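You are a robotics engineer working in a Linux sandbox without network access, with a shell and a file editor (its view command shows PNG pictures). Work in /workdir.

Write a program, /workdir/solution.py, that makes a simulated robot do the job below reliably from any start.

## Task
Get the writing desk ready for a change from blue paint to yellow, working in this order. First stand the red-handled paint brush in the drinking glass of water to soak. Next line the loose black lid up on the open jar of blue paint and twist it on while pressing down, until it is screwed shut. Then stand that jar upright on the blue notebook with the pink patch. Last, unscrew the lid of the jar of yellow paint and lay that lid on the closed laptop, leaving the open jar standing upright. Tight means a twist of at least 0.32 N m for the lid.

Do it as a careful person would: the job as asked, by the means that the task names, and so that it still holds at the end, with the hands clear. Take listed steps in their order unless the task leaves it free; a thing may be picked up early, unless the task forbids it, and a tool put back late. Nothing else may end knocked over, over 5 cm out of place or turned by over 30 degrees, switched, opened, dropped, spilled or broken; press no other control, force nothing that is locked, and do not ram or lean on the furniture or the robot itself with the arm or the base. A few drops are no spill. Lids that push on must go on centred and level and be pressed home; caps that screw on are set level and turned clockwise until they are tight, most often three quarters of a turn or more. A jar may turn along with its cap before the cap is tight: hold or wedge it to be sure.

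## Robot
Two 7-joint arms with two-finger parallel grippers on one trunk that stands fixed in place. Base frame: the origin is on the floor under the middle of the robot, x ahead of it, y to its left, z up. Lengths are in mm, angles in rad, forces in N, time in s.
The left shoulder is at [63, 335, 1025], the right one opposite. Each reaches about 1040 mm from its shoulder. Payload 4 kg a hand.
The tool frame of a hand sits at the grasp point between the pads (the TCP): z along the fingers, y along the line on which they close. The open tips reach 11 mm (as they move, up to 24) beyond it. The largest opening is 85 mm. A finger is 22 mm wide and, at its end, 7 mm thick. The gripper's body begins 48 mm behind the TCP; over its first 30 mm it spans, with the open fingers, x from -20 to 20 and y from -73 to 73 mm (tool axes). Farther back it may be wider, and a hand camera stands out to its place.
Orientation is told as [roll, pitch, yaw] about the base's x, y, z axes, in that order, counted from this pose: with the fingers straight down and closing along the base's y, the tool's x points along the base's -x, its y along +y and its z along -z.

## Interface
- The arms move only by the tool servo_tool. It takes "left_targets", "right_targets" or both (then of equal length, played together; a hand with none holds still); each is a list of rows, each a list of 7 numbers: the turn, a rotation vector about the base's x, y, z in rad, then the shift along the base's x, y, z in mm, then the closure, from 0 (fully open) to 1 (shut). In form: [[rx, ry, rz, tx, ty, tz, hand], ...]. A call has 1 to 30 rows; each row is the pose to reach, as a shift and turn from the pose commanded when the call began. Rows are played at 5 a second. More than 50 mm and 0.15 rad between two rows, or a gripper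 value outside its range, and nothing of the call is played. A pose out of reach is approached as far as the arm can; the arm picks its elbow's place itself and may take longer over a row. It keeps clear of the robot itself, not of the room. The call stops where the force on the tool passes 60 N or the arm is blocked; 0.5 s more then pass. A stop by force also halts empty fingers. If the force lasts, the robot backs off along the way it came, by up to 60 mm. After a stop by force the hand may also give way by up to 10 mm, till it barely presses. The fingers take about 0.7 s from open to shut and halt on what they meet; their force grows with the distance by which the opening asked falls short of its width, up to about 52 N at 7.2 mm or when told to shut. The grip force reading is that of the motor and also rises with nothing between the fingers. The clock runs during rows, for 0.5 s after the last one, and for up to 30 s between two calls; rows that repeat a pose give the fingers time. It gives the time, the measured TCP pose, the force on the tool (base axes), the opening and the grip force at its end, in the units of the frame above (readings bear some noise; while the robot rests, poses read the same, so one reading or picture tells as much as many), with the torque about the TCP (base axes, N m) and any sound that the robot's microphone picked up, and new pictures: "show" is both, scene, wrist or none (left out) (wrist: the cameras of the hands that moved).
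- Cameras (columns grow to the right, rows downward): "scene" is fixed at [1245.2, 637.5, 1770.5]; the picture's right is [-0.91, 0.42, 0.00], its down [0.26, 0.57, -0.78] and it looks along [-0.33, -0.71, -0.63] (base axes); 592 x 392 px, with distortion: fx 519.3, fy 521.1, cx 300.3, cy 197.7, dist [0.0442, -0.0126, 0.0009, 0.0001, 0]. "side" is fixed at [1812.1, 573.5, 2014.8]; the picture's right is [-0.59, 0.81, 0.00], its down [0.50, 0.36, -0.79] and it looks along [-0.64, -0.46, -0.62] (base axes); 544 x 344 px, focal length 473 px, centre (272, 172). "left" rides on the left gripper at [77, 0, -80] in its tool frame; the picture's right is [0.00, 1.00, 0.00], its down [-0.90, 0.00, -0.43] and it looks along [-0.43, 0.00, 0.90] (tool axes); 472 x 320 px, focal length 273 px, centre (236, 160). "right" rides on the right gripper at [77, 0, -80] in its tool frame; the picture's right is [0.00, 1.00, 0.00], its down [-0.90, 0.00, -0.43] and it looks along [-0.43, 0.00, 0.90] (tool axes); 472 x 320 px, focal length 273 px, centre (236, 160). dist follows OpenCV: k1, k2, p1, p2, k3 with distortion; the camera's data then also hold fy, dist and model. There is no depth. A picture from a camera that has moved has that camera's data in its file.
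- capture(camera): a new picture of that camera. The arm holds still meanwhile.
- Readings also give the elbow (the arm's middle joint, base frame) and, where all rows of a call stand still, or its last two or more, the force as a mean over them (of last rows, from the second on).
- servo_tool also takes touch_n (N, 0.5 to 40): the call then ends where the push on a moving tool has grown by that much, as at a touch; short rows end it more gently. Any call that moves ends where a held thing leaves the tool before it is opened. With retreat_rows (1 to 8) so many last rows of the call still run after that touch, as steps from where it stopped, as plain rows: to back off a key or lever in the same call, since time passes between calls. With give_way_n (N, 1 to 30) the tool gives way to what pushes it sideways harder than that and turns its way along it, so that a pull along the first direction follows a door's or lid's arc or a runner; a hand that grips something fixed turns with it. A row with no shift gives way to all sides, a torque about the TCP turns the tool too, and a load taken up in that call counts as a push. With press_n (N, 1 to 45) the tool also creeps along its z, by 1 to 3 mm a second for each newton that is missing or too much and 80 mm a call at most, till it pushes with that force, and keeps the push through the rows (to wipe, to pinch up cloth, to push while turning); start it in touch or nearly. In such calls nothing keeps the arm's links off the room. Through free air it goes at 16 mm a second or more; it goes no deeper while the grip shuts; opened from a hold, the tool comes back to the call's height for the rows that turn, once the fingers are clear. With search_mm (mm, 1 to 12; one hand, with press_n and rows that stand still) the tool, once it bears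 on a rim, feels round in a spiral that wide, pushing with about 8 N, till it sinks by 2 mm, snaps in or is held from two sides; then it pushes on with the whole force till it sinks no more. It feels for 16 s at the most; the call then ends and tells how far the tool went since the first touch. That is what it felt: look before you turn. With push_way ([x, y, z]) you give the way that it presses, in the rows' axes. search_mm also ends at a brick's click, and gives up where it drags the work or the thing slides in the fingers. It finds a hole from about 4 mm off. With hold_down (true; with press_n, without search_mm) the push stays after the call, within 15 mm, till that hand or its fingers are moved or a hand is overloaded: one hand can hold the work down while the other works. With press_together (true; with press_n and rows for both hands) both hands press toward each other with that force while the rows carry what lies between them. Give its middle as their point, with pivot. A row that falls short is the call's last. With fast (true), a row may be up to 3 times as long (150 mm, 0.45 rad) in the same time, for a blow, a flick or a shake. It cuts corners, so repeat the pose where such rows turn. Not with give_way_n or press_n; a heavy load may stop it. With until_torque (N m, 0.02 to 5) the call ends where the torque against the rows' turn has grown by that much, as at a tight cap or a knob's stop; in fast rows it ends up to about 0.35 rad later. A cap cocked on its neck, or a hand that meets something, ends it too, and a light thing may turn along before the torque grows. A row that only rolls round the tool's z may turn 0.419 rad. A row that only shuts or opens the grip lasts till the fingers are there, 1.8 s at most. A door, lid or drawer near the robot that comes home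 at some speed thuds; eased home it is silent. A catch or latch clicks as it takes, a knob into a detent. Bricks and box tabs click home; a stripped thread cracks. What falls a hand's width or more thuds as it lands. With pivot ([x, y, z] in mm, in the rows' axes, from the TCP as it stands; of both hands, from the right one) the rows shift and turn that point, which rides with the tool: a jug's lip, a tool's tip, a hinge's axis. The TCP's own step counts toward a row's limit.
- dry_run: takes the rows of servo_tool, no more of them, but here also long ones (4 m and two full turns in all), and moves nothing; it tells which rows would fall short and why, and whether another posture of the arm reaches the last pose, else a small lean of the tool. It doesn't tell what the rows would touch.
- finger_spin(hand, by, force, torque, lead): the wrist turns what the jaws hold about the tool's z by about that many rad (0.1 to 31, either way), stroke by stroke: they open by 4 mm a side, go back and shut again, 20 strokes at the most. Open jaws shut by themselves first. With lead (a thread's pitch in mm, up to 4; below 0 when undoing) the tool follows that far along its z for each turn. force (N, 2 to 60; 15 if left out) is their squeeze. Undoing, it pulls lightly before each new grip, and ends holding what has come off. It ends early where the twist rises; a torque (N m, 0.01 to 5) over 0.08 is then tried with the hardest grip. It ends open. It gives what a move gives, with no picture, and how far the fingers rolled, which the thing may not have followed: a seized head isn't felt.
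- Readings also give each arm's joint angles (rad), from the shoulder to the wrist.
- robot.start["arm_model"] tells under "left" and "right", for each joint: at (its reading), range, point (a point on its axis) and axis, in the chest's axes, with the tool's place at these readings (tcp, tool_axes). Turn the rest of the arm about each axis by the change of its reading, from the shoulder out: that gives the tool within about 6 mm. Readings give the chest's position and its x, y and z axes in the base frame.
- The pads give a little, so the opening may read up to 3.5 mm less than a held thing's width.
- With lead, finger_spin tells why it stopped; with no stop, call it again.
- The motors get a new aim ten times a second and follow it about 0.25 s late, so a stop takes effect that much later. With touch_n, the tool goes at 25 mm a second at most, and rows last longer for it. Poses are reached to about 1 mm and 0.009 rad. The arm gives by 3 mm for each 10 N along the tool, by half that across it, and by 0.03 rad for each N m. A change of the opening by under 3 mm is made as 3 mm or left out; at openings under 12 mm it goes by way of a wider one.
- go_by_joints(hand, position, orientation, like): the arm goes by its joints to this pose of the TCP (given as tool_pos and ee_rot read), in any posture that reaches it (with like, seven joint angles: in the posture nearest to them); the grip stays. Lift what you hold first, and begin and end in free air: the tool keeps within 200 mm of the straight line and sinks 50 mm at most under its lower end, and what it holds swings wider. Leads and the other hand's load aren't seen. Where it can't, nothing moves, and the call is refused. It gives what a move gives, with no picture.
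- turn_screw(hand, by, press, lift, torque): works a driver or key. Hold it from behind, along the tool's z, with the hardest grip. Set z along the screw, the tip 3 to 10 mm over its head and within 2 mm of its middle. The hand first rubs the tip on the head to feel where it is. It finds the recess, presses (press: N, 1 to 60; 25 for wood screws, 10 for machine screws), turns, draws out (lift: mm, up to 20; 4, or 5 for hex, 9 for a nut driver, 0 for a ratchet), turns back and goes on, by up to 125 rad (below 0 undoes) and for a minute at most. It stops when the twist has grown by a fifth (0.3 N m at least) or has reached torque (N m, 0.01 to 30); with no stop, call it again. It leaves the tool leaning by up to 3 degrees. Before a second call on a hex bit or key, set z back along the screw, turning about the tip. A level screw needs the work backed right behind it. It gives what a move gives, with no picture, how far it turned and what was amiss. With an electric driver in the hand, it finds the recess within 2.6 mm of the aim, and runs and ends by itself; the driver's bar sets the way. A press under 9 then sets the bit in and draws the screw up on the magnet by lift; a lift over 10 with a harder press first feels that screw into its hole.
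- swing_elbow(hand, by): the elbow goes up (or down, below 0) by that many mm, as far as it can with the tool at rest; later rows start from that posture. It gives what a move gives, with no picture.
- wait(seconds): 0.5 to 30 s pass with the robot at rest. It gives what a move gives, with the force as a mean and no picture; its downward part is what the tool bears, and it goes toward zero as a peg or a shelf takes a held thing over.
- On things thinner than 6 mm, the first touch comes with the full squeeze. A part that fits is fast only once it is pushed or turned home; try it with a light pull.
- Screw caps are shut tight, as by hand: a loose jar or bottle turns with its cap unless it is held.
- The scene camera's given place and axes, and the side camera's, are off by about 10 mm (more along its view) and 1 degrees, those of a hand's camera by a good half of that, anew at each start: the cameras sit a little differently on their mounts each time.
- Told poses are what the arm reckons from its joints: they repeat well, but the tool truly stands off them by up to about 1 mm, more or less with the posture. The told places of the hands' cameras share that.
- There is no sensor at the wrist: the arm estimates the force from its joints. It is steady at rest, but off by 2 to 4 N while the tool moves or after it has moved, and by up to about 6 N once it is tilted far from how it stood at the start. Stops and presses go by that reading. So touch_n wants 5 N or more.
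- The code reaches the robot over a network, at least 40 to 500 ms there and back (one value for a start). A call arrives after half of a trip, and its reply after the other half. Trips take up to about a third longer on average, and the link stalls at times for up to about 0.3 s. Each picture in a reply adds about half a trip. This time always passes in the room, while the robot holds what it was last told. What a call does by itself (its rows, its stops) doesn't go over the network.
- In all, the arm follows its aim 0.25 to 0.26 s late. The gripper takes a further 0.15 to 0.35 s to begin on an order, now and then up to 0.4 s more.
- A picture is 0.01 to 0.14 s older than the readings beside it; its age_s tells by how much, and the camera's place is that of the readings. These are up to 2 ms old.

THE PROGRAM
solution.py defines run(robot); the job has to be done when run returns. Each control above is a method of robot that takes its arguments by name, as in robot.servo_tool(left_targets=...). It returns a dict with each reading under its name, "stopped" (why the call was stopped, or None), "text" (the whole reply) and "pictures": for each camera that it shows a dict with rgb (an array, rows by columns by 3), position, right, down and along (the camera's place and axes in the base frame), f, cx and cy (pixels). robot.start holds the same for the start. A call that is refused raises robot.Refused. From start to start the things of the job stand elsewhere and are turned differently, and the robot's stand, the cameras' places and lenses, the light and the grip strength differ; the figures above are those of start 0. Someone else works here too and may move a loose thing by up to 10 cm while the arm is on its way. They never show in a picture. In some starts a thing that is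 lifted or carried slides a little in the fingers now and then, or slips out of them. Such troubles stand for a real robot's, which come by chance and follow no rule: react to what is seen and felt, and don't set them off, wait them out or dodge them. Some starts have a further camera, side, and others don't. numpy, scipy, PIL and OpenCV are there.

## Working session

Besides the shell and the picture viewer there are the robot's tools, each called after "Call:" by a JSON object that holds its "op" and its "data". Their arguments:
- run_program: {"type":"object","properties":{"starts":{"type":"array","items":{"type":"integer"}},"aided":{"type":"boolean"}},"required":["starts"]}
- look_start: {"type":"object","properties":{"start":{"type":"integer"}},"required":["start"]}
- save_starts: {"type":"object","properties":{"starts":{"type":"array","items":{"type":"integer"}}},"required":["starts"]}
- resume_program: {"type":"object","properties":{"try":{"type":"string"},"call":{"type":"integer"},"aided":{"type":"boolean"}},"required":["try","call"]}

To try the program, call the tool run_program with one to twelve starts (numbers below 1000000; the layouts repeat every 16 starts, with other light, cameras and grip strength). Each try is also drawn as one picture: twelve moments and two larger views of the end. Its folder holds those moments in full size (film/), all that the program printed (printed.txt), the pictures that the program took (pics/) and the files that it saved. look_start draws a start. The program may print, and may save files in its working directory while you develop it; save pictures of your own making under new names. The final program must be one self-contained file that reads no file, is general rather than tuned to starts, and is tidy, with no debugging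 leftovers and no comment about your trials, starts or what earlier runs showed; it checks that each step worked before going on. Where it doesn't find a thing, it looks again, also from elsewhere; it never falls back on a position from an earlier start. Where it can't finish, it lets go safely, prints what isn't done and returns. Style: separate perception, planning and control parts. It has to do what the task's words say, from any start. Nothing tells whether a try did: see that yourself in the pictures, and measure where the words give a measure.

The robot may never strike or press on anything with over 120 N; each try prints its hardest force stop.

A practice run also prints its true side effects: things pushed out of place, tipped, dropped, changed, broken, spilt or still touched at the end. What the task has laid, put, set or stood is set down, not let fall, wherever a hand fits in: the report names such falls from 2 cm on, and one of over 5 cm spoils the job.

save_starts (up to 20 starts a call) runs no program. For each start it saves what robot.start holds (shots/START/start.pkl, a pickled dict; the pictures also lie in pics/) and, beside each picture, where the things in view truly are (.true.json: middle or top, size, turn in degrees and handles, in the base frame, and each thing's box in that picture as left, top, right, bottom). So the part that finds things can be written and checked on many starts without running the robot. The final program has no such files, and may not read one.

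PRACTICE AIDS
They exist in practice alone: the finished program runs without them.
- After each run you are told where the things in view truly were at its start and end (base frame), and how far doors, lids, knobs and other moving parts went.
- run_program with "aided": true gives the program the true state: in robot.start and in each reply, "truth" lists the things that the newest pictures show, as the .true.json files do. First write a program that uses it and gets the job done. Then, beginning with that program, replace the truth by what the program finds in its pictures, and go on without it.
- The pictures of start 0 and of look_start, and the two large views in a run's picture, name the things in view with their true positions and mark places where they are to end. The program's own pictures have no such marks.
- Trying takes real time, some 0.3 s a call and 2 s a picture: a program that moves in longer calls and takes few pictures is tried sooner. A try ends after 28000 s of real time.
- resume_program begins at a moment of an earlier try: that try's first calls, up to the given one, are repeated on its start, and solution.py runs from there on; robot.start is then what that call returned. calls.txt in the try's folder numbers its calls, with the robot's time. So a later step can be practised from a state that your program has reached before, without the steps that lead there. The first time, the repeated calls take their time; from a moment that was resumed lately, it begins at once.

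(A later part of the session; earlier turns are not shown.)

```bash
cd /workdir/dev; cat src/p4_control.py src/p5_skills.py
```

```text
# ======================================================================================
# Control: moving, gripping, feeling and looking
# ======================================================================================

FINGERS_DOWN = np.diag([-1.0, 1.0, -1.0])  # the tool's axes at zero roll, pitch and yaw
MOST_ROWS = 30
FAST, SLOW, CREEP = 35.0, 12.0, 1.5  # mm a row


class Rig:
    """The robot with its two arms and its latest readings."""

    def __init__(self, robot):
        self.robot, self.readings = robot, dict(robot.start)
        self.left, self.right = Arm(self, "left", 135 * DEG), Arm(self, "right", -30 * DEG)

    def call(self, control, **arguments):
        try:
            reply = getattr(self.robot, control)(**arguments)
        except self.robot.Refused as refusal:
            raise Trouble(f"{control} was refused: {refusal}") from refusal
        self.readings.update(reply)
        return reply

    def other(self, arm):
        return self.right if arm is self.left else self.left

    def view(self, arm, picture):
        """A picture of this arm's camera, without what the hands hide."""
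        other = self.other(arm)
        boxes = corners_of(hand_boxes(arm.opening)[:FINGER_BOXES])
        others = corners_of(np.r_[hand_boxes(other.opening), WRIST_BOXES])
        return View(picture, [*arm.pose.to_base(boxes), *other.pose.to_base(others)], arm.calibration)


class Arm:
    def __init__(self, rig, side, middle_heading):
        self.rig, self.side, self.middle_heading = rig, side, middle_heading
        self.closure, self.calibration = 0.0, None

    def read(self, name):
        return np.array(self.rig.readings[f"{self.side}_{name}"], float)

    @property
    def opening(self):
        return float(self.read("grip_width"))

    @property
    def frame(self):
        return Frame(self.read("tool_pos"), Rotation.from_euler("xyz", self.read("ee_rot")).as_matrix() @ FINGERS_DOWN)

    @property
    def pose(self):
        frame = self.frame
        heading = self.middle_heading + wrapped(heading_of(frame.R[:, 1]) + np.pi / 2 - self.middle_heading)
        return Pose(frame.p, heading, np.arctan2(frame.R[2, 0], -frame.R[2, 2]))

    def look(self):
        return self.rig.view(self, self.rig.call("capture", camera=self.side)["pictures"][self.side])

    def rows(self, poses):
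        here = self.frame
        turns = Rotation.from_matrix(poses.R @ here.R.T).as_rotvec()
        return np.c_[turns, poses.p - here.p, np.full(len(turns), self.closure)].tolist()

    def play(self, rows, **options):
        """Gives the reason for which the rows were stopped, or None."""
        return self.rig.call("servo_tool", **{f"{self.side}_targets": rows}, **options)["stopped"]

    def follow(self, route, step, turn=0.12, **options):
        """Go along the waypoints. Gives the reason of a stop, or None."""
        poses = sampled([self.pose, *route], step, turn)
        for first in range(0, len(poses.p), MOST_ROWS):
            stop = self.play(self.rows(poses[first:first + MOST_ROWS]), **options)
            if stop:
                return stop
        return None

    def move(self, *route, step=SLOW, within=4.0, **options):
        """Go along the waypoints and end within so many mm of the last one."""
        goal = route[-1]
        for waypoints in (route, [goal], [goal]):
            stop = self.follow(waypoints, step, **options)
            if stop:
                raise Trouble(f"the {self.side} hand was {stop}")
            miss = max(length(self.frame.p - goal.p), 60 * length(self.frame.R - goal.R).max())
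            if miss < within:
                return
        if miss > 4.0:
            raise Trouble(f"the {self.side} hand fell {miss:.0f} mm short")

    def approach(self, grip):
        """Go in to a grip along the fingers, so slowly that they would not strike anything hard."""
        self.move(grip.backed(STANDOFF - 15), grip, step=5.0, within=1.5, touch_n=12)

    def jump(self, pose, like):
        """Go by joints, into the posture nearest to the given angles."""
        angles = Rotation.from_matrix(pose.R @ FINGERS_DOWN).as_euler("xyz")
        self.rig.call("go_by_joints", hand=self.side, position=pose.p.tolist(), orientation=angles.tolist(), like=like)
        self.move(pose)

    def open_to(self, opening):
        self.closure = 1 - opening / FULL_OPENING
        self.play([[0.0] * 6 + [self.closure]] * 2)

    def grasp(self, width, tolerance=3.5):
        """Shut the fingers on something of this width."""
        self.open_to(0.0)
        if abs(self.opening - width) > tolerance:
            raise Trouble(f"the {self.side} hand grips {self.opening:.0f} mm instead of {width:.0f}")

    @property
    def holding(self):
        return self.closure == 1 and self.opening > 2.5

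    def creep(self, rise, **options):
        """Go slowly up or down. Tells whether something stopped the hand on the way."""
        held, count = self.holding, min(MOST_ROWS, 1 + int(abs(rise) / CREEP))
        stop = self.play([[0.0] * 5 + [z, self.closure] for z in np.linspace(0, rise, count + 1)[1:].tolist()], **options)
        if held and not self.holding:
            raise Trouble(f"the {self.side} hand lost what it held")
        return stop is not None

    def touch_down(self, height):
        """Go down until the hand bears on something. Gives how far over the expected height that is.

        A stretched arm feels little of a force, so the last steps go by whether the hand still follows.
        """
        self.creep(height + 2 - self.pose.p[2], touch_n=6)
        while self.pose.p[2] > height - 22:
            start = self.pose.p[2]
            self.creep(-2.0)
            if start - self.pose.p[2] < 0.8:
                self.creep(2.0)
                return self.pose.p[2] - height
        raise Trouble(f"the {self.side} hand felt nothing where it expected to")

    def twist(self, axis, angle, step, **options):
        """Turn about the vertical through a point, following a thread. Tells whether it was stopped."""
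        turns = np.linspace(0, angle, 1 + min(MOST_ROWS, int(np.ceil(abs(angle) / step))))[1:]
        poses = self.pose.turned(turns, axis).shifted(THREAD_PITCH * turns[:, None] / (2 * np.pi) * UP)
        return self.play(self.rows(poses), **options) is not None


HUB = Pose([490.0, -370.0, 1040.0], -30 * DEG)  # where the right hand is free to turn
RIGHT_POSTURE = [0.0, 0.35, 0.0, 1.45, 0.0, 1.35, -0.5]  # at the hub, with shoulder and wrist unwound
LEFT_POSTURE = [0.8, 1.0, 0.3, 1.8, 0.0, -1.0, 2.5]  # with the elbow inward, high over the chair
VANTAGES = (  # the place looked at (along, deep), the hand's heading and tilt, the camera's distance
    [(110, 110, -10, 15, 350), (160, 150, -60, 25, 370), (350, 170, -45, 45, 420), (390, 180, 25, 22, 400),
     (520, 170, 10, 35, 410), (720, 220, 15, 52, 480)],
    [(110, 70, 30, 10, 370), (330, 240, -15, 35, 420), (430, 80, -30, 25, 410), (560, 260, -15, 55, 500),
     (660, 110, 45, 42, 440)])
TIGHT, SNUG = 0.7, 0.45  # N m; the lid is turned until it stands the first, well over the 0.32 asked


@dataclass
class Load:
    """What the right hand carries: its name, and its foot and outline in the tool's frame."""
    name: str
    foot: np.ndarray
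    points: np.ndarray
    origin: Pose = None  # the grip with which it was taken off the desk


class Hands:
    """What the two hands can do together, and what they know of the desk."""

    def __init__(self, robot):
        self.rig = Rig(robot)
        self.left, self.right = self.rig.left, self.rig.right
        self.world, self.load = World(), None
        self.overview = None  # what the parked left hand saw as the last survey began

    def obstacles(self, arm, *without):
        other = self.rig.other(arm)
        return Obstacles(self.world, without, (other.pose, other.opening))

    def travel(self, arm, goal, *without):
        points = hand_points(round(arm.opening))
        if arm is self.right and self.load:
            points, without = np.r_[points, self.load.points], (*without, self.load.name)
        arm.move(*plan_travel(arm.side, arm.pose, goal, self.obstacles(arm, *without), points), step=FAST)

    def get_ready(self):
        """Find the desk, bring both arms into their postures and calibrate the left camera."""
        views = [self.rig.view(arm, self.rig.robot.start["pictures"][arm.side]) for arm in (self.left, self.right)]
        for heading in (-180, -105, -30):
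            self.right.move(Pose(HUB.p, heading * DEG), step=FAST)
            if self.world.desk is None:
                views.append(self.right.look())
                self.world.desk = find_desk(views)
        if self.world.desk is None:
            raise Trouble("the desk is not to be seen")
        park, views = parking_pose(self.world.desk), []
        self.left.jump(park, LEFT_POSTURE)
        for along, rise, turn, tilt in ((-90, 30, 25, 10), (0, 70, 5, 20), (70, 20, -10, 5), (0, 0, 0, 0)):
            self.left.move(Pose(park.p + along * self.world.desk.along + rise * UP, park.heading + turn * DEG,
                                park.tilt + tilt * DEG), step=FAST)
            views.append(self.left.look())
        self.left.calibration = calibrate(views, self.left.frame)

    def stand_back(self):
        """Bring both hands away from the desk, and their arms into their usual postures."""
        self.travel(self.right, HUB)
        joints = self.right.read("joint angles")
        if joints[[1, 5]].min() < 0 or abs(joints[[0, 4]]).max() > 1.5:
            self.right.jump(HUB, RIGHT_POSTURE)
        park = parking_pose(self.world.desk)
        if length(self.left.pose.p - park.p) > 30:
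            self.travel(self.left, park)
            self.left.jump(park, LEFT_POSTURE)

    def survey(self, wanted):
        """Look the desk over, from further places if one of the wanted things does not show."""
        self.right.open_to(FULL_OPENING)
        self.stand_back()
        self.overview, views = self.left.look(), []
        for vantages in VANTAGES:
            for along, deep, heading, tilt, distance in vantages:
                vantage = looking_pose(self.world.desk.point(along, deep), heading * DEG, tilt * DEG, distance)
                try:
                    self.travel(self.right, vantage)
                except Trouble:
                    self.stand_back()
                views.append(self.right.look())
            if self.right.calibration is None:
                self.right.calibration = calibrate(views, self.right.frame)
                views = [View(view.picture, view.blockers, self.right.calibration) for view in views]
                self.world.desk = find_desk(views) or self.world.desk
            world = find_things(views, self.world)
            missing = [name for name in wanted(world) if getattr(world, name) is None]
            if not missing:
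                self.world = world
                return
        raise Trouble("there is no sign of the " + " and the ".join(missing).replace("_", " "))

    def look_again(self, name, radius=8.0):
        """Make sure that a round thing is still in its place, and measure that from nearby."""
        foot = find_again([self.right.look()], self.world, name, radius)
        if foot is None:
            raise Trouble(f"the {name.replace('_', ' ')} is no longer where it was")
        shift = foot - getattr(self.world, name)
        setattr(self.world, name, foot)
        return shift

    def take(self, name, handle, grip):
        """Take hold of a round thing with the right hand."""
        self.right.open_to(handle.opening)
        self.travel(self.right, grip.backed(STANDOFF))
        grip = grip.shifted(self.look_again(name))
        self.right.approach(grip)
        self.right.grasp(handle.width)
        self.take_up(name, getattr(self.world, name), grip)

    def take_up(self, name, foot, origin=None):
        """Note that the right hand now holds a round thing."""
        hand = self.right.frame
        self.load = Load(name, hand.to_own(foot), hand.to_own(outline_of(name, foot)), origin)

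    def release(self, opening):
        """Open the right hand and draw it back."""
        self.right.open_to(opening)
        self.load = None
        self.right.move(self.right.pose.backed(STANDOFF))

    def carry(self, name, cost_of):
        """Set a round thing down at a place that cost_of rates well. Tells whether there was one."""
        if self.load:
            setattr(self.world, name, self.right.frame.to_base(self.load.foot))
        carry = plan_carry(self.world, name, cost_of, self.obstacles(self.right, name), self.load and self.right.pose)
        if carry is None:
            return False
        height = carry.grip.p[2] + carry.foot[2] - getattr(self.world, name)[2]
        if not self.load:
            self.take(name, carry.handle, carry.grip)
        self.right.move(self.right.pose.shifted((carry.route[0].p[2] - self.right.pose.p[2]) * UP), *carry.route[1:],
                        carry.route[-1].shifted((height + 16 - carry.route[-1].p[2]) * UP))
        self.right.touch_down(height)
        setattr(self.world, name, carry.foot)
        self.release(carry.handle.opening)
        return True

    def hold_jar(self, name, station):
        """Steady a jar with the left hand, under the eye of the right one, and measure where it then is."""
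        self.left.open_to(JAR_OPENING)
        self.travel(self.left, station.hold.backed(STANDOFF))
        self.right.open_to(LID_OPENING)
        self.travel(self.right, neck_grip(getattr(self.world, name), np.mean(station.sweep), station.tilt).backed(STANDOFF))
        hold = station.hold.shifted(self.look_again(name))
        self.left.move(hold.backed(STANDOFF - 15), hold, within=2.0)
        self.left.grasp(JAR_HANDLES[0].width)
        self.look_again(name)

    def free_jar(self):
        """Open the left hand and draw it back, if it is at a jar."""
        if self.left.closure == 1:
            self.left.open_to(JAR_OPENING)
        if self.left.pose.p[2] < MAT_Z + 60 and self.world.desk.coordinates(self.left.pose.p)[1] > 10:
            self.left.move(self.left.pose.backed(STANDOFF))

    def seat_lid(self, jar):
        """Set the held lid on a jar so that it sinks over the neck."""
        pose = self.right.pose
        seated = neck_grip(jar, pose.heading, pose.tilt).shifted(3 * UP)
        for aside in (np.zeros(3), *3 * level(pose.heading + np.arange(4) * np.pi / 2)):
            self.right.move(seated.shifted(aside + 16 * UP), within=1.5)
            if self.right.touch_down(seated.p[2]) > 3:
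                self.right.play([[0.0] * 6 + [1.0]] * 2, press_n=10, search_mm=6)
            if self.right.holding and self.right.pose.p[2] < seated.p[2] + 3:
                return
            self.right.move(self.right.pose.shifted(10 * UP))
        raise Trouble("the lid does not sink onto the jar's neck")

    def regrip_lid(self, jar, heading, tilt, rise):
        """Take the lid on a jar anew, at another heading."""
        self.right.open_to(REGRIP_OPENING)
        self.right.follow([self.right.pose.shifted(5 * UP)], SLOW)
        self.right.move(*neck_grip(jar, np.linspace(self.right.pose.heading, heading, 7)[1:], tilt).shifted(rise * UP),
                        within=2.0)
        self.right.grasp(LID_HANDLE.width)

    def screw_on(self, jar, station):
        """Press the seated lid down and turn it clockwise until it is tight. Gives the angle turned."""
        turned, snug = 0.0, False
        while turned < 3 * np.pi:
            start = self.right.pose.heading
            angle, step, torque = (max(station.sweep[0] - start, -0.6), 0.025, TIGHT) if snug else (station.sweep[0] - start, 0.08, SNUG)
            stopped = self.right.twist(jar, angle, step, press_n=10, push_way=(-UP).tolist(), until_torque=torque)
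            turned += start - self.right.pose.heading
            if not self.right.holding:
                raise Trouble("the lid has left the fingers")
            if stopped and snug:
                return turned
            snug = stopped
            self.regrip_lid(jar, station.sweep[1], station.tilt, 1.0)
        raise Trouble("the lid turns without getting tight")

    def unscrew(self, jar, station):
        """Turn the lid counterclockwise until a light pull lifts it off."""
        grip, turned = neck_grip(jar, station.sweep[0], station.tilt), 0.0
        self.travel(self.right, grip.backed(STANDOFF))
        self.right.approach(grip)
        self.right.grasp(LID_HANDLE.width)
        while 0 < turned < 1.4 * np.pi or self.right.creep(18, touch_n=8):
            if turned > 5 * np.pi:
                raise Trouble("the lid does not come off")
            self.regrip_lid(jar, station.sweep[0], station.tilt, min(3.0, THREAD_PITCH * turned / (2 * np.pi)))
            self.right.twist(jar, station.span, 0.08, until_torque=2.0)
            turned += max(self.right.pose.heading - station.sweep[0], 0.2)
            grip = self.right.pose
        self.take_up("lid", lid_on(jar) + (self.right.pose.p[2] - grip.p[2] + 3) * UP)

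    def take_brush(self, place=BRUSH_GRIP, turn=0.0, tilt=0.0):
        """Pick the lying brush up. Gives it in the tool's frame."""
        brush = self.world.brush
        self.right.open_to(BRUSH_OPENING)
        self.travel(self.right, brush_grip(brush.foot, brush.heading, place, turn, tilt).backed(STANDOFF))
        brush = find_brush_again([self.right.look()], brush)
        if brush is None:
            raise Trouble("the brush is no longer where it was")
        grip = brush_grip(brush.foot, brush.heading, place, turn, tilt)
        self.right.approach(grip)
        self.right.grasp(7.0, 4.5)
        self.world.brush = gripped_brush(brush, place, turn)
        held = self.world.brush.mapped(grip.to_own)
        self.load = Load("brush", held.tip, brush_points(held), grip)
        self.right.move(grip.shifted(40 * UP))
        return held

    def fetch_brush(self):
        """Lay a brush that has come to lie awkwardly back on the notebook."""
        how, landing = plan_brush_fetch(self.world, self.obstacles(self.right, "brush"))
        self.take_brush(*how)
        self.travel(self.right, landing.shifted(25 * UP))
        self.right.touch_down(landing.p[2])
        self.release(BRUSH_OPENING)

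    def watch_glass(self):
        """Make sure with the left camera that the glass has stayed in place since the survey."""
        view = self.left.look()
        if glass_change(self.overview, view, self.world.glass) > 0.12:
            raise Trouble("the glass is no longer where it was")
        return view

    def stand_brush(self, lean, held):
        """Let the held brush down into the glass, and let go of it there."""
        glass = self.world.glass
        self.travel(self.right, soaking_pose(glass, max(lean, -15 * DEG), held).shifted(BRUSH_HOVER * UP))
        held = find_held_brush(self.watch_glass(), self.right.frame, held)
        if held is None:
            raise Trouble("the brush is not to be seen in the hand")
        goal = soaking_pose(glass, lean, held)
        self.right.move(goal.shifted(BRUSH_HOVER * UP))
        try:
            if self.right.follow([goal], 5.0, touch_n=7) and self.right.pose.p[2] > goal.p[2] + 30:
                raise Trouble("the brush does not go into the glass")
            self.watch_glass()
        except Trouble:
            self.right.move(goal.shifted(BRUSH_HOVER * UP))
            raise
        self.world.brush = held.mapped(self.right.frame.to_base)
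        self.release(BRUSH_OPENING)

    def let_go(self):
        """Set down what the right hand carries and draw both hands clear."""
        if self.load and self.right.holding and self.load.origin is None:
            self.free_jar()
            self.carry("lid", lambda feet: regrip_costs(self.world, feet))
        elif self.load and self.right.holding:
            origin = self.load.origin
            if apart(self.right.pose.p, origin.p) > 8:
                self.travel(self.right, origin.shifted(30 * UP))
            self.right.touch_down(origin.p[2])
        if self.right.pose.p[2] < MAT_Z + 200:
            self.release(min(FULL_OPENING, self.right.opening + 16) if self.right.holding else max(self.right.opening, 20))
        self.load = None
        self.free_jar()
```

```bash
cd /workdir/dev; cat src/p6_job.py
```

```text
# ======================================================================================
# The job
# ======================================================================================

class Job:
    ROUNDS = 16  # of looking and acting; five or six do when all goes well

    def __init__(self, robot):
        self.hands = Hands(robot)
        self.lid_tight = self.lid_laid = self.glass_shifted = False
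        self.steps = [("stand the brush in the glass", self.brush_soaks, self.soak_brush),
                      ("screw the lid onto the blue jar", lambda: self.lid_tight, self.close_blue_jar),
                      ("stand the blue jar on the notebook", self.jar_on_notebook, self.shelve_blue_jar),
                      ("lay the yellow jar's lid on the laptop", self.yellow_jar_open, self.open_yellow_jar)]

    @property
    def world(self):
        return self.hands.world

    def brush_soaks(self):
        return self.world.brush is not None and self.world.brush.standing

    def jar_on_notebook(self):
        return self.lid_tight and self.world.notebook.inset(self.world.blue_jar) > JAR_RADIUS

    def yellow_jar_open(self):
        """A lid that was felt to land on the laptop counts as there unless it shows elsewhere."""
        world = self.world
        return (self.lid_tight and "yellow_jar" not in world.capped
                and (self.lid_laid if world.lid is None else world.laptop.inset(world.lid) > 0))

    def wanted(self, world):
        """The things that have to show on the desk."""
        jar = "yellow_jar" if self.lid_tight else "blue_jar"
        loose = ["lid"] if jar not in world.capped and not self.lid_laid else []
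        return ["notebook", "laptop", "brush", "glass", "blue_jar", "yellow_jar", *loose]

    def find_station(self, name, tilts):
        """Make room, as far as needed, for both hands to work on a jar."""
        def fetched():
            return plan_station(self.world, name, tilts) or (
                self.hands.carry(name, lambda feet: station_costs(self.world, name, tilts, feet))
                and plan_station(self.world, name, tilts))

        station = fetched()
        if not station and self.world.lid is not None and self.world.notebook.inset(self.world.lid) < 0:
            station = self.hands.carry("lid", lambda feet: slab_costs(self.world.notebook, feet)) and fetched()
        if not station and not self.brush_soaks() and not self.glass_shifted:
            self.glass_shifted = self.hands.carry("glass", lambda feet: glass_costs(self.world, name, feet))
            station = self.glass_shifted and fetched()
        if not station:
            raise Trouble(f"there is no room to work on the {name.replace('_', ' ')}")
        return station

    def soak_brush(self):
        """The blue jar is made accessible first, since the standing brush may bar the way to it."""
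        hands, brush = self.hands, self.world.brush
        grip = brush_grip(brush.foot, brush.heading)
        if brush_room(hands.obstacles(hands.right, "brush"), grip) < 0:
            hands.fetch_brush()
        elif not self.lid_tight and not plan_station(self.world, "blue_jar", [0.0]):
            self.find_station("blue_jar", [0.0])
        else:
            lean = plan_lean(self.world, brush.mapped(grip.to_own), hands.obstacles(hands.right, "brush", "glass"))
            hands.stand_brush(lean, hands.take_brush())

    def close_blue_jar(self):
        hands, station = self.hands, self.find_station("blue_jar", [0.0])
        hands.hold_jar("blue_jar", station)
        jar = self.world.blue_jar
        if "blue_jar" in self.world.capped:
            hands.unscrew(jar, station)
        else:
            grips = free_grips(UPRIGHT_LID_HANDLE, self.world.lid, hands.obstacles(hands.right, "lid"))
            if not grips:
                raise Trouble("there is no room to take the lid")
            hands.take("lid", LID_HANDLE, grips[0])
        hands.travel(hands.right, neck_grip(jar, station.sweep[1], 0.0).shifted(30 * UP))
        hands.seat_lid(jar)
        hands.load, self.world.lid, self.world.capped = None, None, self.world.capped | {"blue_jar"}
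        if hands.screw_on(jar, station) < 0.5 * np.pi:
            raise Trouble("the lid is stuck askew on the jar")
        self.lid_tight = True
        hands.release(LID_OPENING)
        hands.free_jar()

    def shelve_blue_jar(self):
        if not self.hands.carry("blue_jar", lambda feet: slab_costs(self.world.notebook, feet)):
            raise Trouble("there is no way for the blue jar to the notebook")

    def open_yellow_jar(self):
        hands = self.hands
        if "yellow_jar" in self.world.capped:
            enough = tilt_for_laptop(self.world)
            station = self.find_station("yellow_jar", sorted(np.arange(0, 37, 6) * DEG, key=lambda tilt: (tilt < enough, tilt)))
            hands.hold_jar("yellow_jar", station)
            hands.unscrew(self.world.yellow_jar, station)
            self.world.capped -= {"yellow_jar"}
            hands.free_jar()

        def lay_lid():
            return hands.carry("lid", lambda feet: slab_costs(self.world.laptop, feet))

        if not (lay_lid() or hands.carry("lid", lambda feet: regrip_costs(self.world, feet)) and lay_lid()):
            raise Trouble("there is no way for the lid to the laptop")
        self.lid_laid = True

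    def undone(self):
        return [(words, action) for words, done, action in self.steps if not done()]

    def give_up(self, trouble):
        print(f"Stopping: {trouble}.")
        try:
            self.hands.let_go()
        except Trouble as further:
            print(f"The hands are not clear: {further}.")
        print("Not done: " + "; ".join(words for words, _ in self.undone()) + ".")

    def work(self):
        """Look the desk over and do the first step that is not done, until none is left."""
        self.hands.get_ready()
        for _ in range(self.ROUNDS):
            words = "look the desk over"
            try:
                self.hands.survey(self.wanted)
                if not self.undone():
                    return
                words, action = self.undone()[0]
                action()
            except Trouble as trouble:
                print(f"While trying to {words}: {trouble}.")
                self.hands.let_go()
        raise Trouble("too many attempts have failed")


def run(robot):
    job = Job(robot)
    try:
        job.work()
        print("All steps are done.")
    except Trouble as trouble:
        job.give_up(trouble)
```

```bash
cd /workdir/dev; sed -n 125,155p src/p3_planning.py; cat src/p2_perception.py
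```

```text
def jar_grip(foot, heading, tilt):
    return Pose(foot + 37 * UP, heading, tilt)


def pinch(foot, heading, tilt, width, rise):
    """The upright through a point runs between the pads near their lowest edge, which is so much above it."""
    pose, across = Pose(foot, heading, tilt), 11 * np.minimum(1, np.asarray(tilt) / (45 * DEG))[..., None]
    rise = rise + (11 - across) * np.sin(pose.tilt)[..., None]
    return pose.shifted(across * pose.R[..., 0] + rise * UP).backed(tip_reach(width))


def lid_grip(foot, heading, tilt):
    return pinch(foot, heading, tilt, 2 * LID_RADIUS, 2.5)


def brush_grip(foot, heading, place=BRUSH_GRIP, turn=0.0, tilt=0.0):
    """A grip so far from the middle of a lying brush. Unless turned, the camera faces the handle's end."""
    return pinch(foot + np.asarray(place)[..., None] * level(heading), wrapped(heading + turn), tilt, 2 * BRUSH_RADIUS, 1.2)


def holding_grip(foot, heading):
    """The left hand lies nearly level round a jar, with its camera hanging beyond the desk's edge."""
    return Pose(foot + 27 * UP - 8 * level(heading), heading + np.pi, -85 * DEG)


def neck_grip(foot, heading, tilt):
    return lid_grip(lid_on(foot), heading, tilt)


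def glass_grip(foot, heading, tilt):
    return Pose(foot + 52 * UP, heading, tilt)


# ======================================================================================
# Perception: pictures, the hand cameras' true mounts, and finding things
# ======================================================================================

def ramp(value, start, end):
    """Rises from 0 at start to 1 at end."""
    return np.clip((value - start) / (end - start), 0, 1)


def corners_of(boxes):
    picks = np.array(list(itertools.product((0, 1), repeat=3)))
    return boxes[:, picks, np.arange(3)]


def smoothed(picture):
    return cv2.GaussianBlur(np.float32(picture["rgb"]), (0, 0), 0.7) + 4


def white_of(pictures):
    """The colour of the bright, nearly colourless parts of the pictures."""
    log = np.log(np.concatenate([smoothed(picture)[::3, ::3].reshape(-1, 3) for picture in pictures]))
    log = log[log.mean(1) >= np.median(log.mean(1))]
    grey, cast = log.mean(1), np.zeros(3)
    for tolerance in (0.15, 0.08, 0.05):
        off = abs(log - grey[:, None] - cast).max(1)
        neutral = off <= max(tolerance, np.percentile(off, 1))
        cast = np.median(log[neutral] - grey[neutral, None], 0)
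    return np.exp(cast + np.median(grey[neutral]))


@dataclass(frozen=True)
class Calibration:
    mount: np.ndarray  # how a camera sits off its told pose: mm and mrad in its own axes
    white: np.ndarray  # the colour in which it shows light grey


class View:
    """A hand camera's picture. Blockers are sets of points whose outlines hide the room."""

    def __init__(self, picture, blockers=(), calibration=None):
        self.picture, self.blockers = picture, blockers
        self.calibration = calibration or Calibration(np.zeros(6), white_of([picture]))
        self.told = Frame(picture["position"], np.stack([picture[key] for key in ("right", "down", "along")], -1))
        self.camera = self.mounted(self.calibration.mount)
        self.focal, self.middle = picture["f"], np.array([picture["cx"], picture["cy"]]) - 0.5

    def mounted(self, mount):
        return Frame(self.told.to_base(mount[:3]), self.told.R @ Rotation.from_rotvec(mount[3:] / 1000).as_matrix())

    def project(self, points):
        seen = self.camera.to_own(points)
        return self.middle + self.focal * seen[..., :2] / np.maximum(seen[..., 2:], 1.0)

    @cached_property
    def hidden(self):
        mask = np.zeros(self.picture["rgb"].shape[:2], np.uint8)
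        for points in self.blockers:
            if self.camera.to_own(points)[:, 2].max() > 20:
                cv2.fillConvexPoly(mask, cv2.convexHull(np.int32(self.project(points).clip(-9999, 9999))), 1)
        return cv2.dilate(mask, np.ones((11, 11))) > 0

    @cached_property
    def layers(self):
        """Maps of how much each pixel looks like each material, free of the camera's colour cast."""
        colour = smoothed(self.picture) / self.calibration.white
        light = colour.mean(-1)
        green, blue = np.moveaxis(np.diff(np.log(colour)), -1, 0)  # against red, against green
        warm = -(green + blue)
        bright = colour.max(-1)
        dimness = bright / np.maximum(cv2.morphologyEx(bright, cv2.MORPH_CLOSE, np.ones((91, 91))), 0.85)
        on_black = np.float32(cv2.dilate(dimness, np.ones((7, 7))) < 0.6)
        around = cv2.blur(light * on_black, (41, 41)) / np.maximum(cv2.blur(on_black, (41, 41)), 1e-3)
        red = ramp(green, -0.05, -0.8) * ramp(blue, -0.22, -0.1)
        layers = {
            "shade": -light,
            "black": ramp(dimness, 0.62, 0.47) * ramp(np.hypot(green, blue), 0.45, 0.3),  # even where it shines
            "gloom": np.where(on_black, np.clip(4 * (around / light - 1), -0.5, 1), np.nan),  # shadows on black
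            "colour": ramp(np.hypot(green, blue), 0.1, 0.22) * ramp(light, 0.15, 0.3),
            "wood": ramp(warm, 0.18, 0.35) * ramp(blue, -0.02, -0.08),
            "navy": ramp(blue, 0.3, 0.7),
            "yellow": ramp(blue, -0.35, -0.7) * ramp(green, -0.5, -0.35),
            "red": red,
            "streak": red * (cv2.dilate(cv2.erode(red, np.ones((13, 13))), np.ones((31, 31))) < 0.5),  # red and thin
            "tint": ramp(green, 0.02, 0.11) * ramp(green, 0.5, 0.35) * ramp(light, 0.25, 0.4),
            "cover": np.maximum(ramp(green, 0.15, 0.4) * ramp(blue, 0.1, 0.17) * ramp(light, 0.5, 0.7),
                                ramp(green, -0.05, -0.12) * ramp(blue, -0.06, -0.02) * ramp(light, 0.8, 1.0)),
        }
        return {name: np.where(self.hidden, np.nan, layer) for name, layer in layers.items()}

    def seen_in(self, frame):
        """The same view, of points that are given in this frame."""
        view = copy.copy(self)
        view.hidden, view.camera = self.hidden, Frame(frame.to_own(self.camera.p), frame.R.T @ self.camera.R)
        return view

    def read(self, layer, pixels):
        """A layer's values at these pixels; NaN where the camera did not see."""
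        return ndimage.map_coordinates(self.layers[layer], np.moveaxis(pixels, -1, 0)[::-1], order=1, cval=np.nan)


def mean_seen(values, axis=0):
    """The mean of the values that are not NaN; NaN where there is none."""
    count = np.isfinite(values).sum(axis)
    return np.where(count > 0, np.nansum(values, axis) / np.maximum(count, 1), np.nan)


# Edges of a wide open finger in the tool's frame: their two ends, and a small step to the darker side
FINGER_EDGES = np.array([[(11, 43.6, -24), (11, 43.6, 8), (0, -0.4, 0)], [(11, 49, -24), (11, 49, -4), (0, 0.4, 0)],
                         [(11, 44, -25), (11, 48.5, -25), (0, 0, -0.5)], [(-7, 42.5, 10.3), (7, 42.5, 10.3), (0, 0, -1.2)],
                         [(-11, 42.5, -20), (-11, 42.5, 6), (0.8, 0, 0)]])


def fit_fingers(views, hand, mount):
    """The mount, shifted so that the open fingers show where they are. The hand is that of the last view."""
    light = np.log(np.mean([smoothed(view.picture) for view in views], (0, -1)))
    start, end, darker = np.moveaxis(np.r_[FINGER_EDGES, FINGER_EDGES * (1, -1, 1)], 1, 0)
    view, points = views[-1], np.linspace(start, end, 10)
    sides = view.told.to_own(hand.to_base(np.array([points - darker, points + darker]).reshape(2, -1, 3)))
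    for step in (0.7, 0.15):
        shifts = mount[:3] + step * (np.indices((21, 21, 21)).reshape(3, -1).T - 10)
        seen = (sides[:, None] - shifts[:, None]) @ Rotation.from_rotvec(mount[3:] / 1000).as_matrix()
        pixels = view.middle + view.focal * seen[..., :2] / seen[..., 2:]
        bright, dark = ndimage.map_coordinates(light, np.moveaxis(pixels, -1, 0)[::-1], order=1, cval=np.nan)
        mount = np.r_[shifts[np.argmax(np.nansum(bright - dark, -1))], mount[3:]]
    return mount


def calibrate(views, hand):
    """A camera's calibration: the mount for which its fingers fit and the rays to matched features meet."""
    sift, matcher, features, pairs = cv2.SIFT_create(contrastThreshold=0.02), cv2.BFMatcher(), [], []
    for view in views:
        free = np.uint8(~ndimage.binary_dilation(view.hidden, iterations=12))
        keys, descriptors = sift.detectAndCompute(cv2.cvtColor(view.picture["rgb"], cv2.COLOR_RGB2GRAY), free)
        if len(keys) > 8:
            spots = (cv2.KeyPoint_convert(keys) - 0.25 - view.middle) / view.focal
            features.append((view, np.c_[spots, np.ones(len(keys))], descriptors))

    def misses(mount, first, second, rays_a, rays_b):
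        a, b = first.mounted(mount), second.mounted(mount)
        base, rays_a, rays_b = unit(b.p - a.p), rays_a @ a.R.T, rays_b @ b.R.T
        across_a, across_b = np.cross(base, rays_a), np.cross(base, rays_b)
        spread = np.hypot(length((across_a @ b.R)[:, :2]), length((across_b @ a.R)[:, :2]))
        return first.focal * np.sum(rays_a * across_b, 1) / spread

    for (first, rays_a, codes_a), (second, rays_b, codes_b) in itertools.combinations(features, 2):
        matches = [(best.queryIdx, best.trainIdx) for best, runner_up in matcher.knnMatch(codes_a, codes_b, k=2)
                   if best.distance < 0.75 * runner_up.distance]
        if len(matches) >= 8 and length(first.told.p - second.told.p) > 20:
            a, b = np.transpose(matches)
            likely = abs(misses(np.zeros(6), first, second, rays_a[a], rays_b[b])) < 10
            if likely.sum() >= 8:
                pairs.append((first, second, rays_a[a][likely], rays_b[b][likely]))

    def residuals(mount):
        return np.concatenate([misses(mount, *pair) for pair in pairs] + [mount / [12, 12, 12, 20, 20, 20]])

    mount = np.zeros(6)
    for scale in (2.0, 0.6):
        mount = optimize.least_squares(residuals, mount, loss="cauchy", f_scale=scale).x
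    for _ in range(3):
        mount = fit_fingers(views, hand, mount)
        mount[3:] = optimize.least_squares(lambda turn: residuals(np.r_[mount[:3], turn]), mount[3:],
                                           loss="cauchy", f_scale=0.6).x
    return Calibration(mount, white_of([view.picture for view in views]))


@dataclass(frozen=True)
class Edge:
    """Points of an outline in a thing's own frame, with more of a layer inside than outside."""
    layer: str
    points: np.ndarray
    outward: np.ndarray
    side: int = 0  # 1: counts only where it faces away from the camera, -1: toward it


def circle(layer, radius, height, side):
    outward = level(np.arange(0, 360, 8) * DEG)
    return Edge(layer, radius * outward + height * UP, outward, side)


def polygon(layer, corners, height, side=0, count=20):
    """The sides through these corners, which run counterclockwise round the thing."""
    corners = np.c_[corners, np.full(len(corners), height)]
    runs = np.diff(corners, axis=0)
    points = corners[:-1] + np.linspace(0.08, 0.92, count)[:, None, None] * runs
    return Edge(layer, points.reshape(-1, 3), np.tile(unit(np.cross(runs, UP)), (count, 1)), side)


@dataclass(frozen=True)
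class Look:
    """How a thing shows in pictures: a patch of some material for finding, edges for measuring."""
    layer: str
    heights: tuple  # of the patch, above the thing's foot
    pattern: callable  # tells which offsets (x, y) lie on the patch and which beside it
    reach: float  # of the pattern
    edges: tuple
    least: float  # the score from which the thing counts as seen
    headings: tuple = (0.0,)  # the ways it can be turned


def round_look(layer, heights, radius, edges, least):
    def disc(x, y):
        return np.hypot(x, y) < radius - 4, abs(np.hypot(x, y) - radius - 13) < 5
    return Look(layer, heights, disc, radius + 20, edges, least)


def slab_look(layer, size, height, near_height):
    def rectangle(x, y):
        inset = np.minimum(size[0] / 2 - abs(x), size[1] / 2 - abs(y))
        return inset > 3, abs(inset + 14) < 9
    corners = np.array([(1, 1), (-1, 1), (-1, -1), (1, -1), (1, 1)]) * size / 2
    edges = polygon(layer, corners, height, 1), polygon(layer, corners, near_height, -1)
    return Look(layer, (height,), rectangle, np.hypot(*size) / 2 + 30, edges, 0.45, np.arange(0, 180, 3) * DEG)


def desk_pattern(x, y):
    """From the desk's corner, x in depth: bare wood and notebook have colour, the mat and the room little."""
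    return ((x > 0) & (x < 38) & (y > 0) & (y < 600) | (x > 0) & (x < 240) & (y > 0) & (y < 60),
            (abs(x - 170) < 170) & (abs(y + 30) < 28) | (abs(x - 80) < 34) & (abs(y - 420) < 170))


def brush_pattern(x, y):
    """From the brush's middle, x toward the end of the tapering handle."""
    half_width = np.interp(x, (0, 120), (BRUSH_RADIUS, 0.5))
    flanks = (abs(x - 20) < 100) & (abs(abs(y) - 10) < 3)
    return (x > FERRULE) & (x < 120) & (abs(y) < half_width), flanks | (x < FERRULE) & (x > -120) & (abs(y) < 9)


def shadow_pattern(x, y):
    """On the black laptop, a black lid shows only by the shadow round it."""
    return abs(np.hypot(x, y) - 28) < 5, abs(np.hypot(x, y) - 52) < 6


FERRULE = -78.0  # where the red handle begins, from the brush's middle
DESK = Look("colour", (0.0,), desk_pattern, 620, (polygon("wood", [(0, 620), (0, 0), (230, 0)], 0.0, 1, 40),),
            0.5, np.arange(-72, -17, 3) * DEG)
NOTEBOOK = slab_look("cover", NOTEBOOK_SIZE, NOTEBOOK_Z - MAT_Z, NOTEBOOK_Z - MAT_Z)
LAPTOP = slab_look("black", LAPTOP_SIZE, LAPTOP_Z - MAT_Z, 0.0)
BRUSH = Look("red", (BRUSH_RADIUS,), brush_pattern, 125,
             (polygon("red", [(110, 2), (0, 4.2), (FERRULE, 3), (FERRULE, -3), (0, -4.2), (110, -2)], BRUSH_RADIUS),),
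             0.2, np.arange(0, 360, 2) * DEG)
LID = round_look("black", (LID_HEIGHT,), LID_RADIUS, (circle("shade", 25.3, 12, 1), circle("shade", 25.3, 0, -1)), 0.62)
LID_ON_BLACK = Look("gloom", (6.0,), shadow_pattern, 60, (circle("gloom", 34, 0, 0),), 0.6)
CAPPED_JAR = round_look("black", (CAPPED_HEIGHT,), LID_RADIUS,
                        (circle("shade", 25.3, 70, 1), circle("shade", 25, 52, -1)), 0.6)
BLUE_JAR = round_look("navy", (55.0,), 19,
                      (circle("navy", 22.5, 44, 1), circle("navy", 21, 66, -1), circle("shade", 25, 52, -1)), 0.35)
YELLOW_JAR = round_look("yellow", (55.0,), 19, (circle("shade", 25, 52, -1),), 0.3)
GLASS = round_look("tint", (40.0, 80.0, 120.0), 38, (circle("tint", 41.5, 124, 1), circle("tint", 32, 1, -1)), 0.3)


def square_grid(reach, step):
    """Horizontal offsets round zero."""
    steps = np.arange(-reach, reach + step / 2, step)
    return np.stack(np.meshgrid(steps, steps, [0.0], indexing="ij"), -1)[:, :, 0]


def peak(score):
    return np.unravel_index(np.argmax(score), score.shape)


def pattern_scores(views, look, feet, headings):
    """How well a thing would explain the views, for each heading and each cell of a grid."""
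    plan = mean_seen(np.array([view.read(look.layer, view.project(feet + height * UP))
                               for view in views for height in look.heights]))
    step_i, step_j = (at_height(step - feet[0, 0], 0) for step in (feet[1, 0], feet[0, 1]))
    cells = np.arange(-int(look.reach / length(step_i)), int(look.reach / length(step_i)) + 1)
    offsets = cells[:, None, None] * step_i + cells[None, :, None] * step_j
    images = np.float32(np.nan_to_num(plan)), np.float32(np.isfinite(plan))

    def mean_over(region):
        kernel = np.float32(region / region.sum())
        total, seen = (cv2.filter2D(image, -1, kernel, borderType=cv2.BORDER_CONSTANT) for image in images)
        return total / np.maximum(seen, 0.7)

    regions = (look.pattern(offsets @ level(heading), offsets @ level(heading + np.pi / 2)) for heading in headings)
    return np.array([mean_over(on) - mean_over(beside) for on, beside in regions])


def edge_contrast(view, edge, feet, heading):
    """The step of a layer across an outline, summed, with the thing at each cell of a grid."""
    turn = Rotation.from_rotvec(heading * UP)
    points, outward, middle = turn.apply(edge.points), turn.apply(edge.outward), feet.mean((0, 1))
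    counts = edge.side * np.sum(outward * (middle + points - view.camera.p), -1) >= 0
    points, outward = points[counts], outward[counts]
    origin = view.project(middle + points)
    along = unit(view.project(middle + points + np.cross(UP, outward)) - origin + 1e-9)
    across = view.project(middle + points + outward) - origin
    across = unit(across - np.sum(across * along, -1, keepdims=True) * along + 1e-9)
    pixels = view.project(feet[:, :, None] + points)
    return np.nansum(view.read(edge.layer, pixels - across) - view.read(edge.layer, pixels + across), -1)


def snap(views, look, foot, heading, reach):
    """Move and turn a thing's outline onto the edges that the views show."""
    turns = np.arange(-4, 5) * 0.6 * DEG if len(look.headings) > 1 else np.zeros(1)
    for _ in range(2):
        feet = foot + square_grid(reach, reach / 7)
        contrast = np.array([sum(edge_contrast(view, edge, feet, heading + turn) for view in views for edge in look.edges)
                             for turn in turns])
        best = peak(contrast)
        foot, heading, reach, turns = feet[best[1:]], heading + turns[best[0]], reach / 4, turns / 4
    return foot, heading


def find(views, look, feet, allowed=True, headings=None):
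    """Foot and heading of a thing that stands at an allowed cell of a grid; None if it is not seen."""
    headings = look.headings if headings is None else headings
    scores = pattern_scores(views, look, feet, headings) * allowed
    best = peak(scores)
    if scores[best] < look.least:
        return None
    return snap(views, look, feet[best[1:]], headings[best[0]], 2 * apart(feet[0, 0], feet[0, 1]) + 1)


def find_near(views, look, foot, heading=0.0, radius=12.0):
    """As find, for a thing that should still be about where it was."""
    feet = foot + square_grid(look.reach + radius, 2.0)
    headings = heading + np.arange(-8, 9, 2) * DEG if len(look.headings) > 1 else None
    return find(views, look, feet, apart(feet, foot) < radius, headings)


def find_desk(views):
    corners = [600.0, -250.0, DESK_Z] + square_grid(600, 6)
    found = find(views, DESK, corners, apart(corners, np.array([350.0, -500.0, 0.0])) < 280)
    return found and Desk(*found)


def look_of(world, name):
    if name in world.capped:
        return CAPPED_JAR
    return {"blue_jar": BLUE_JAR, "yellow_jar": YELLOW_JAR, "lid": LID, "glass": GLASS}[name]


def find_again(views, world, name, radius):
    """The foot of a round thing that is within so many mm of its known place, or None."""
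    found = find_near(views, look_of(world, name), getattr(world, name), radius=radius)
    return found and found[0]


def glass_change(before, after, glass):
    """The share of the glass's silhouette that differs between two views from one pose."""
    corners = before.project(glass + corners_of(np.array([[(-1, -1, 0), (1, 1, 1)]]))[0] * (50, 50, GLASS_HEIGHT))
    pixels = np.stack(np.meshgrid(*map(np.arange, corners.min(0), corners.max(0))), -1)
    then, now = before.read("tint", pixels), after.read("tint", pixels)
    return np.sum((abs(now - then) > 0.6) & (after.read("red", pixels) < 0.1)) / max(np.sum(then > 0.6), 1)


def brush_at(foot, heading):
    middle, half = foot + BRUSH_RADIUS * UP, BRUSH_LENGTH / 2 * level(heading)
    return Brush(middle - half, middle + half)


def find_brush_again(views, brush):
    """A brush that lies about where it did, or None."""
    found = find_near(views, BRUSH, brush.foot, brush.heading)
    return found and brush_at(*found)


def find_held_brush(view, hand, held):
    """How the brush lies between the fingers of the other hand, in that tool's frame; or None."""
    facing = np.sign(hand.to_own(view.camera.p)[1])
    plane = Frame(np.zeros(3), np.array([[1, 0, 0], [0, 0, facing], [0, -facing, 0]]))
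    flat, view = held.mapped(plane.to_own), view.seen_in(hand).seen_in(plane)
    middle = at_height(flat.at(BRUSH_LENGTH / 2), -BRUSH_RADIUS)
    feet = middle + square_grid(BRUSH.reach + 70, 2.0)
    found = find([view], BRUSH, feet, apart(feet, middle) < 70, flat.heading + np.arange(-60, 61, 2) * DEG)
    if found is None:
        return None
    seen = brush_at(*found).mapped(plane.to_base)
    slid = held.tip @ held.axis - seen.tip @ seen.axis  # its ends show poorly, and it only slides downward
    return seen.mapped(lambda points: points + (slid - np.clip(slid, 0, 15)) * seen.axis)


def find_standing_brush(views, glass):
    """The brush that stands on the floor of the glass and leans on its rim, or None."""
    floor = square_grid(24, 4).reshape(-1, 1, 3)
    tips = glass + GLASS_FLOOR * UP + floor[length(floor[:, 0]) <= 24]
    axes = unit(glass + GLASS_HEIGHT * UP + (GLASS_RADIUS - 7) * level(np.arange(0, 360, 4) * DEG) - tips)
    handles = tips[..., None, :] + np.arange(90, 225, 9)[:, None] * axes[..., None, :]
    redness = np.nan_to_num(mean_seen(np.array([view.read("streak", view.project(handles)) for view in views]))).mean(-1)
    tip, rim = peak(redness * (0.5 + length(axes[..., :2])))  # it tends to slide until it leans far
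    return Brush(tips[tip, 0], tips[tip, 0] + BRUSH_LENGTH * axes[tip, rim]) if redness[tip, rim] > 0.45 else None


def find_lying_brush(views, world):
    feet = world.desk.grid((-120, 900), (-150, 440), 2)
    feet[..., 2] = world.surface(feet)
    found = find(views, BRUSH, feet, open_desk(world.desk, feet))
    return found and brush_at(*found)


def open_desk(desk, feet, rim=0.0):
    """Which places are on the part of the desk that the job is about, so far from its edges and its tray."""
    along, deep = desk.coordinates(feet)
    return (along > 10 + rim) & (along < 820) & (deep > rim) & (deep < 400 - rim) & ((along > 255 + rim) | (deep < 235 - rim))


def find_jars(views, feet, allowed, before):
    """Feet by name, and which are capped. Capped jars look alike and are told by their last places."""
    jars, closed = {}, []
    opened = before.yellow_jar is not None and apart(feet, before.yellow_jar) < 130
    for name, look, likely in (("blue_jar", BLUE_JAR, True), ("yellow_jar", YELLOW_JAR, opened)):
        found = find(views, look, feet, allowed & likely)
        if found:
            jars[name], allowed = found[0], allowed & (apart(feet, found[0]) > 50)
    unseen = [name for name in ("blue_jar", "yellow_jar") if name not in jars]
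    for _ in unseen:
        found = find(views, CAPPED_JAR, feet, allowed)
        if not found:
            return jars, frozenset()
        closed, allowed = closed + [found[0]], allowed & (apart(feet, found[0]) > 50)
    if len(closed) == 2:
        if before.blue_jar is None:
            return jars, frozenset()
        closed = min(closed, closed[::-1], key=lambda pair: np.sqrt(apart(pair[0], before.blue_jar))
                     + np.sqrt(apart(pair[1], before.yellow_jar)))
    return {**jars, **dict(zip(unseen, closed))}, frozenset(unseen)


def find_things(views, before):
    """The world as the views show it, with None for what they do not show."""
    world = World(before.desk)
    for name, look, size, height in (("notebook", NOTEBOOK, NOTEBOOK_SIZE, NOTEBOOK_Z),
                                     ("laptop", LAPTOP, LAPTOP_SIZE, LAPTOP_Z)):
        found = find(views, look, world.desk.grid((-100, 1100), (-100, 460), 4))
        setattr(world, name, found and Slab(at_height(found[0], height), found[1], size))
    feet = world.desk.grid((-40, 960), (-40, 460), 3)
    feet[..., 2] = world.surface(feet)
    allowed = open_desk(world.desk, feet, 18)
    if world.laptop:
        allowed &= world.laptop.inset(feet) < -15
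    jars, capped = find_jars(views, feet, allowed, before)
    for jar in jars.values():
        allowed &= apart(feet, jar) > 50
    glass, lid = find(views, GLASS, feet, allowed), None
    if len(capped) < 2:
        lid = find(views, LID, feet, allowed) or world.laptop and find(views, LID_ON_BLACK, feet, world.laptop.inset(feet) > 22)
    world = replace(world, **jars, capped=capped, glass=glass and glass[0], lid=lid and lid[0])
    world.brush = (glass and find_standing_brush(views, world.glass)) or find_lying_brush(views, world)
    return world
```

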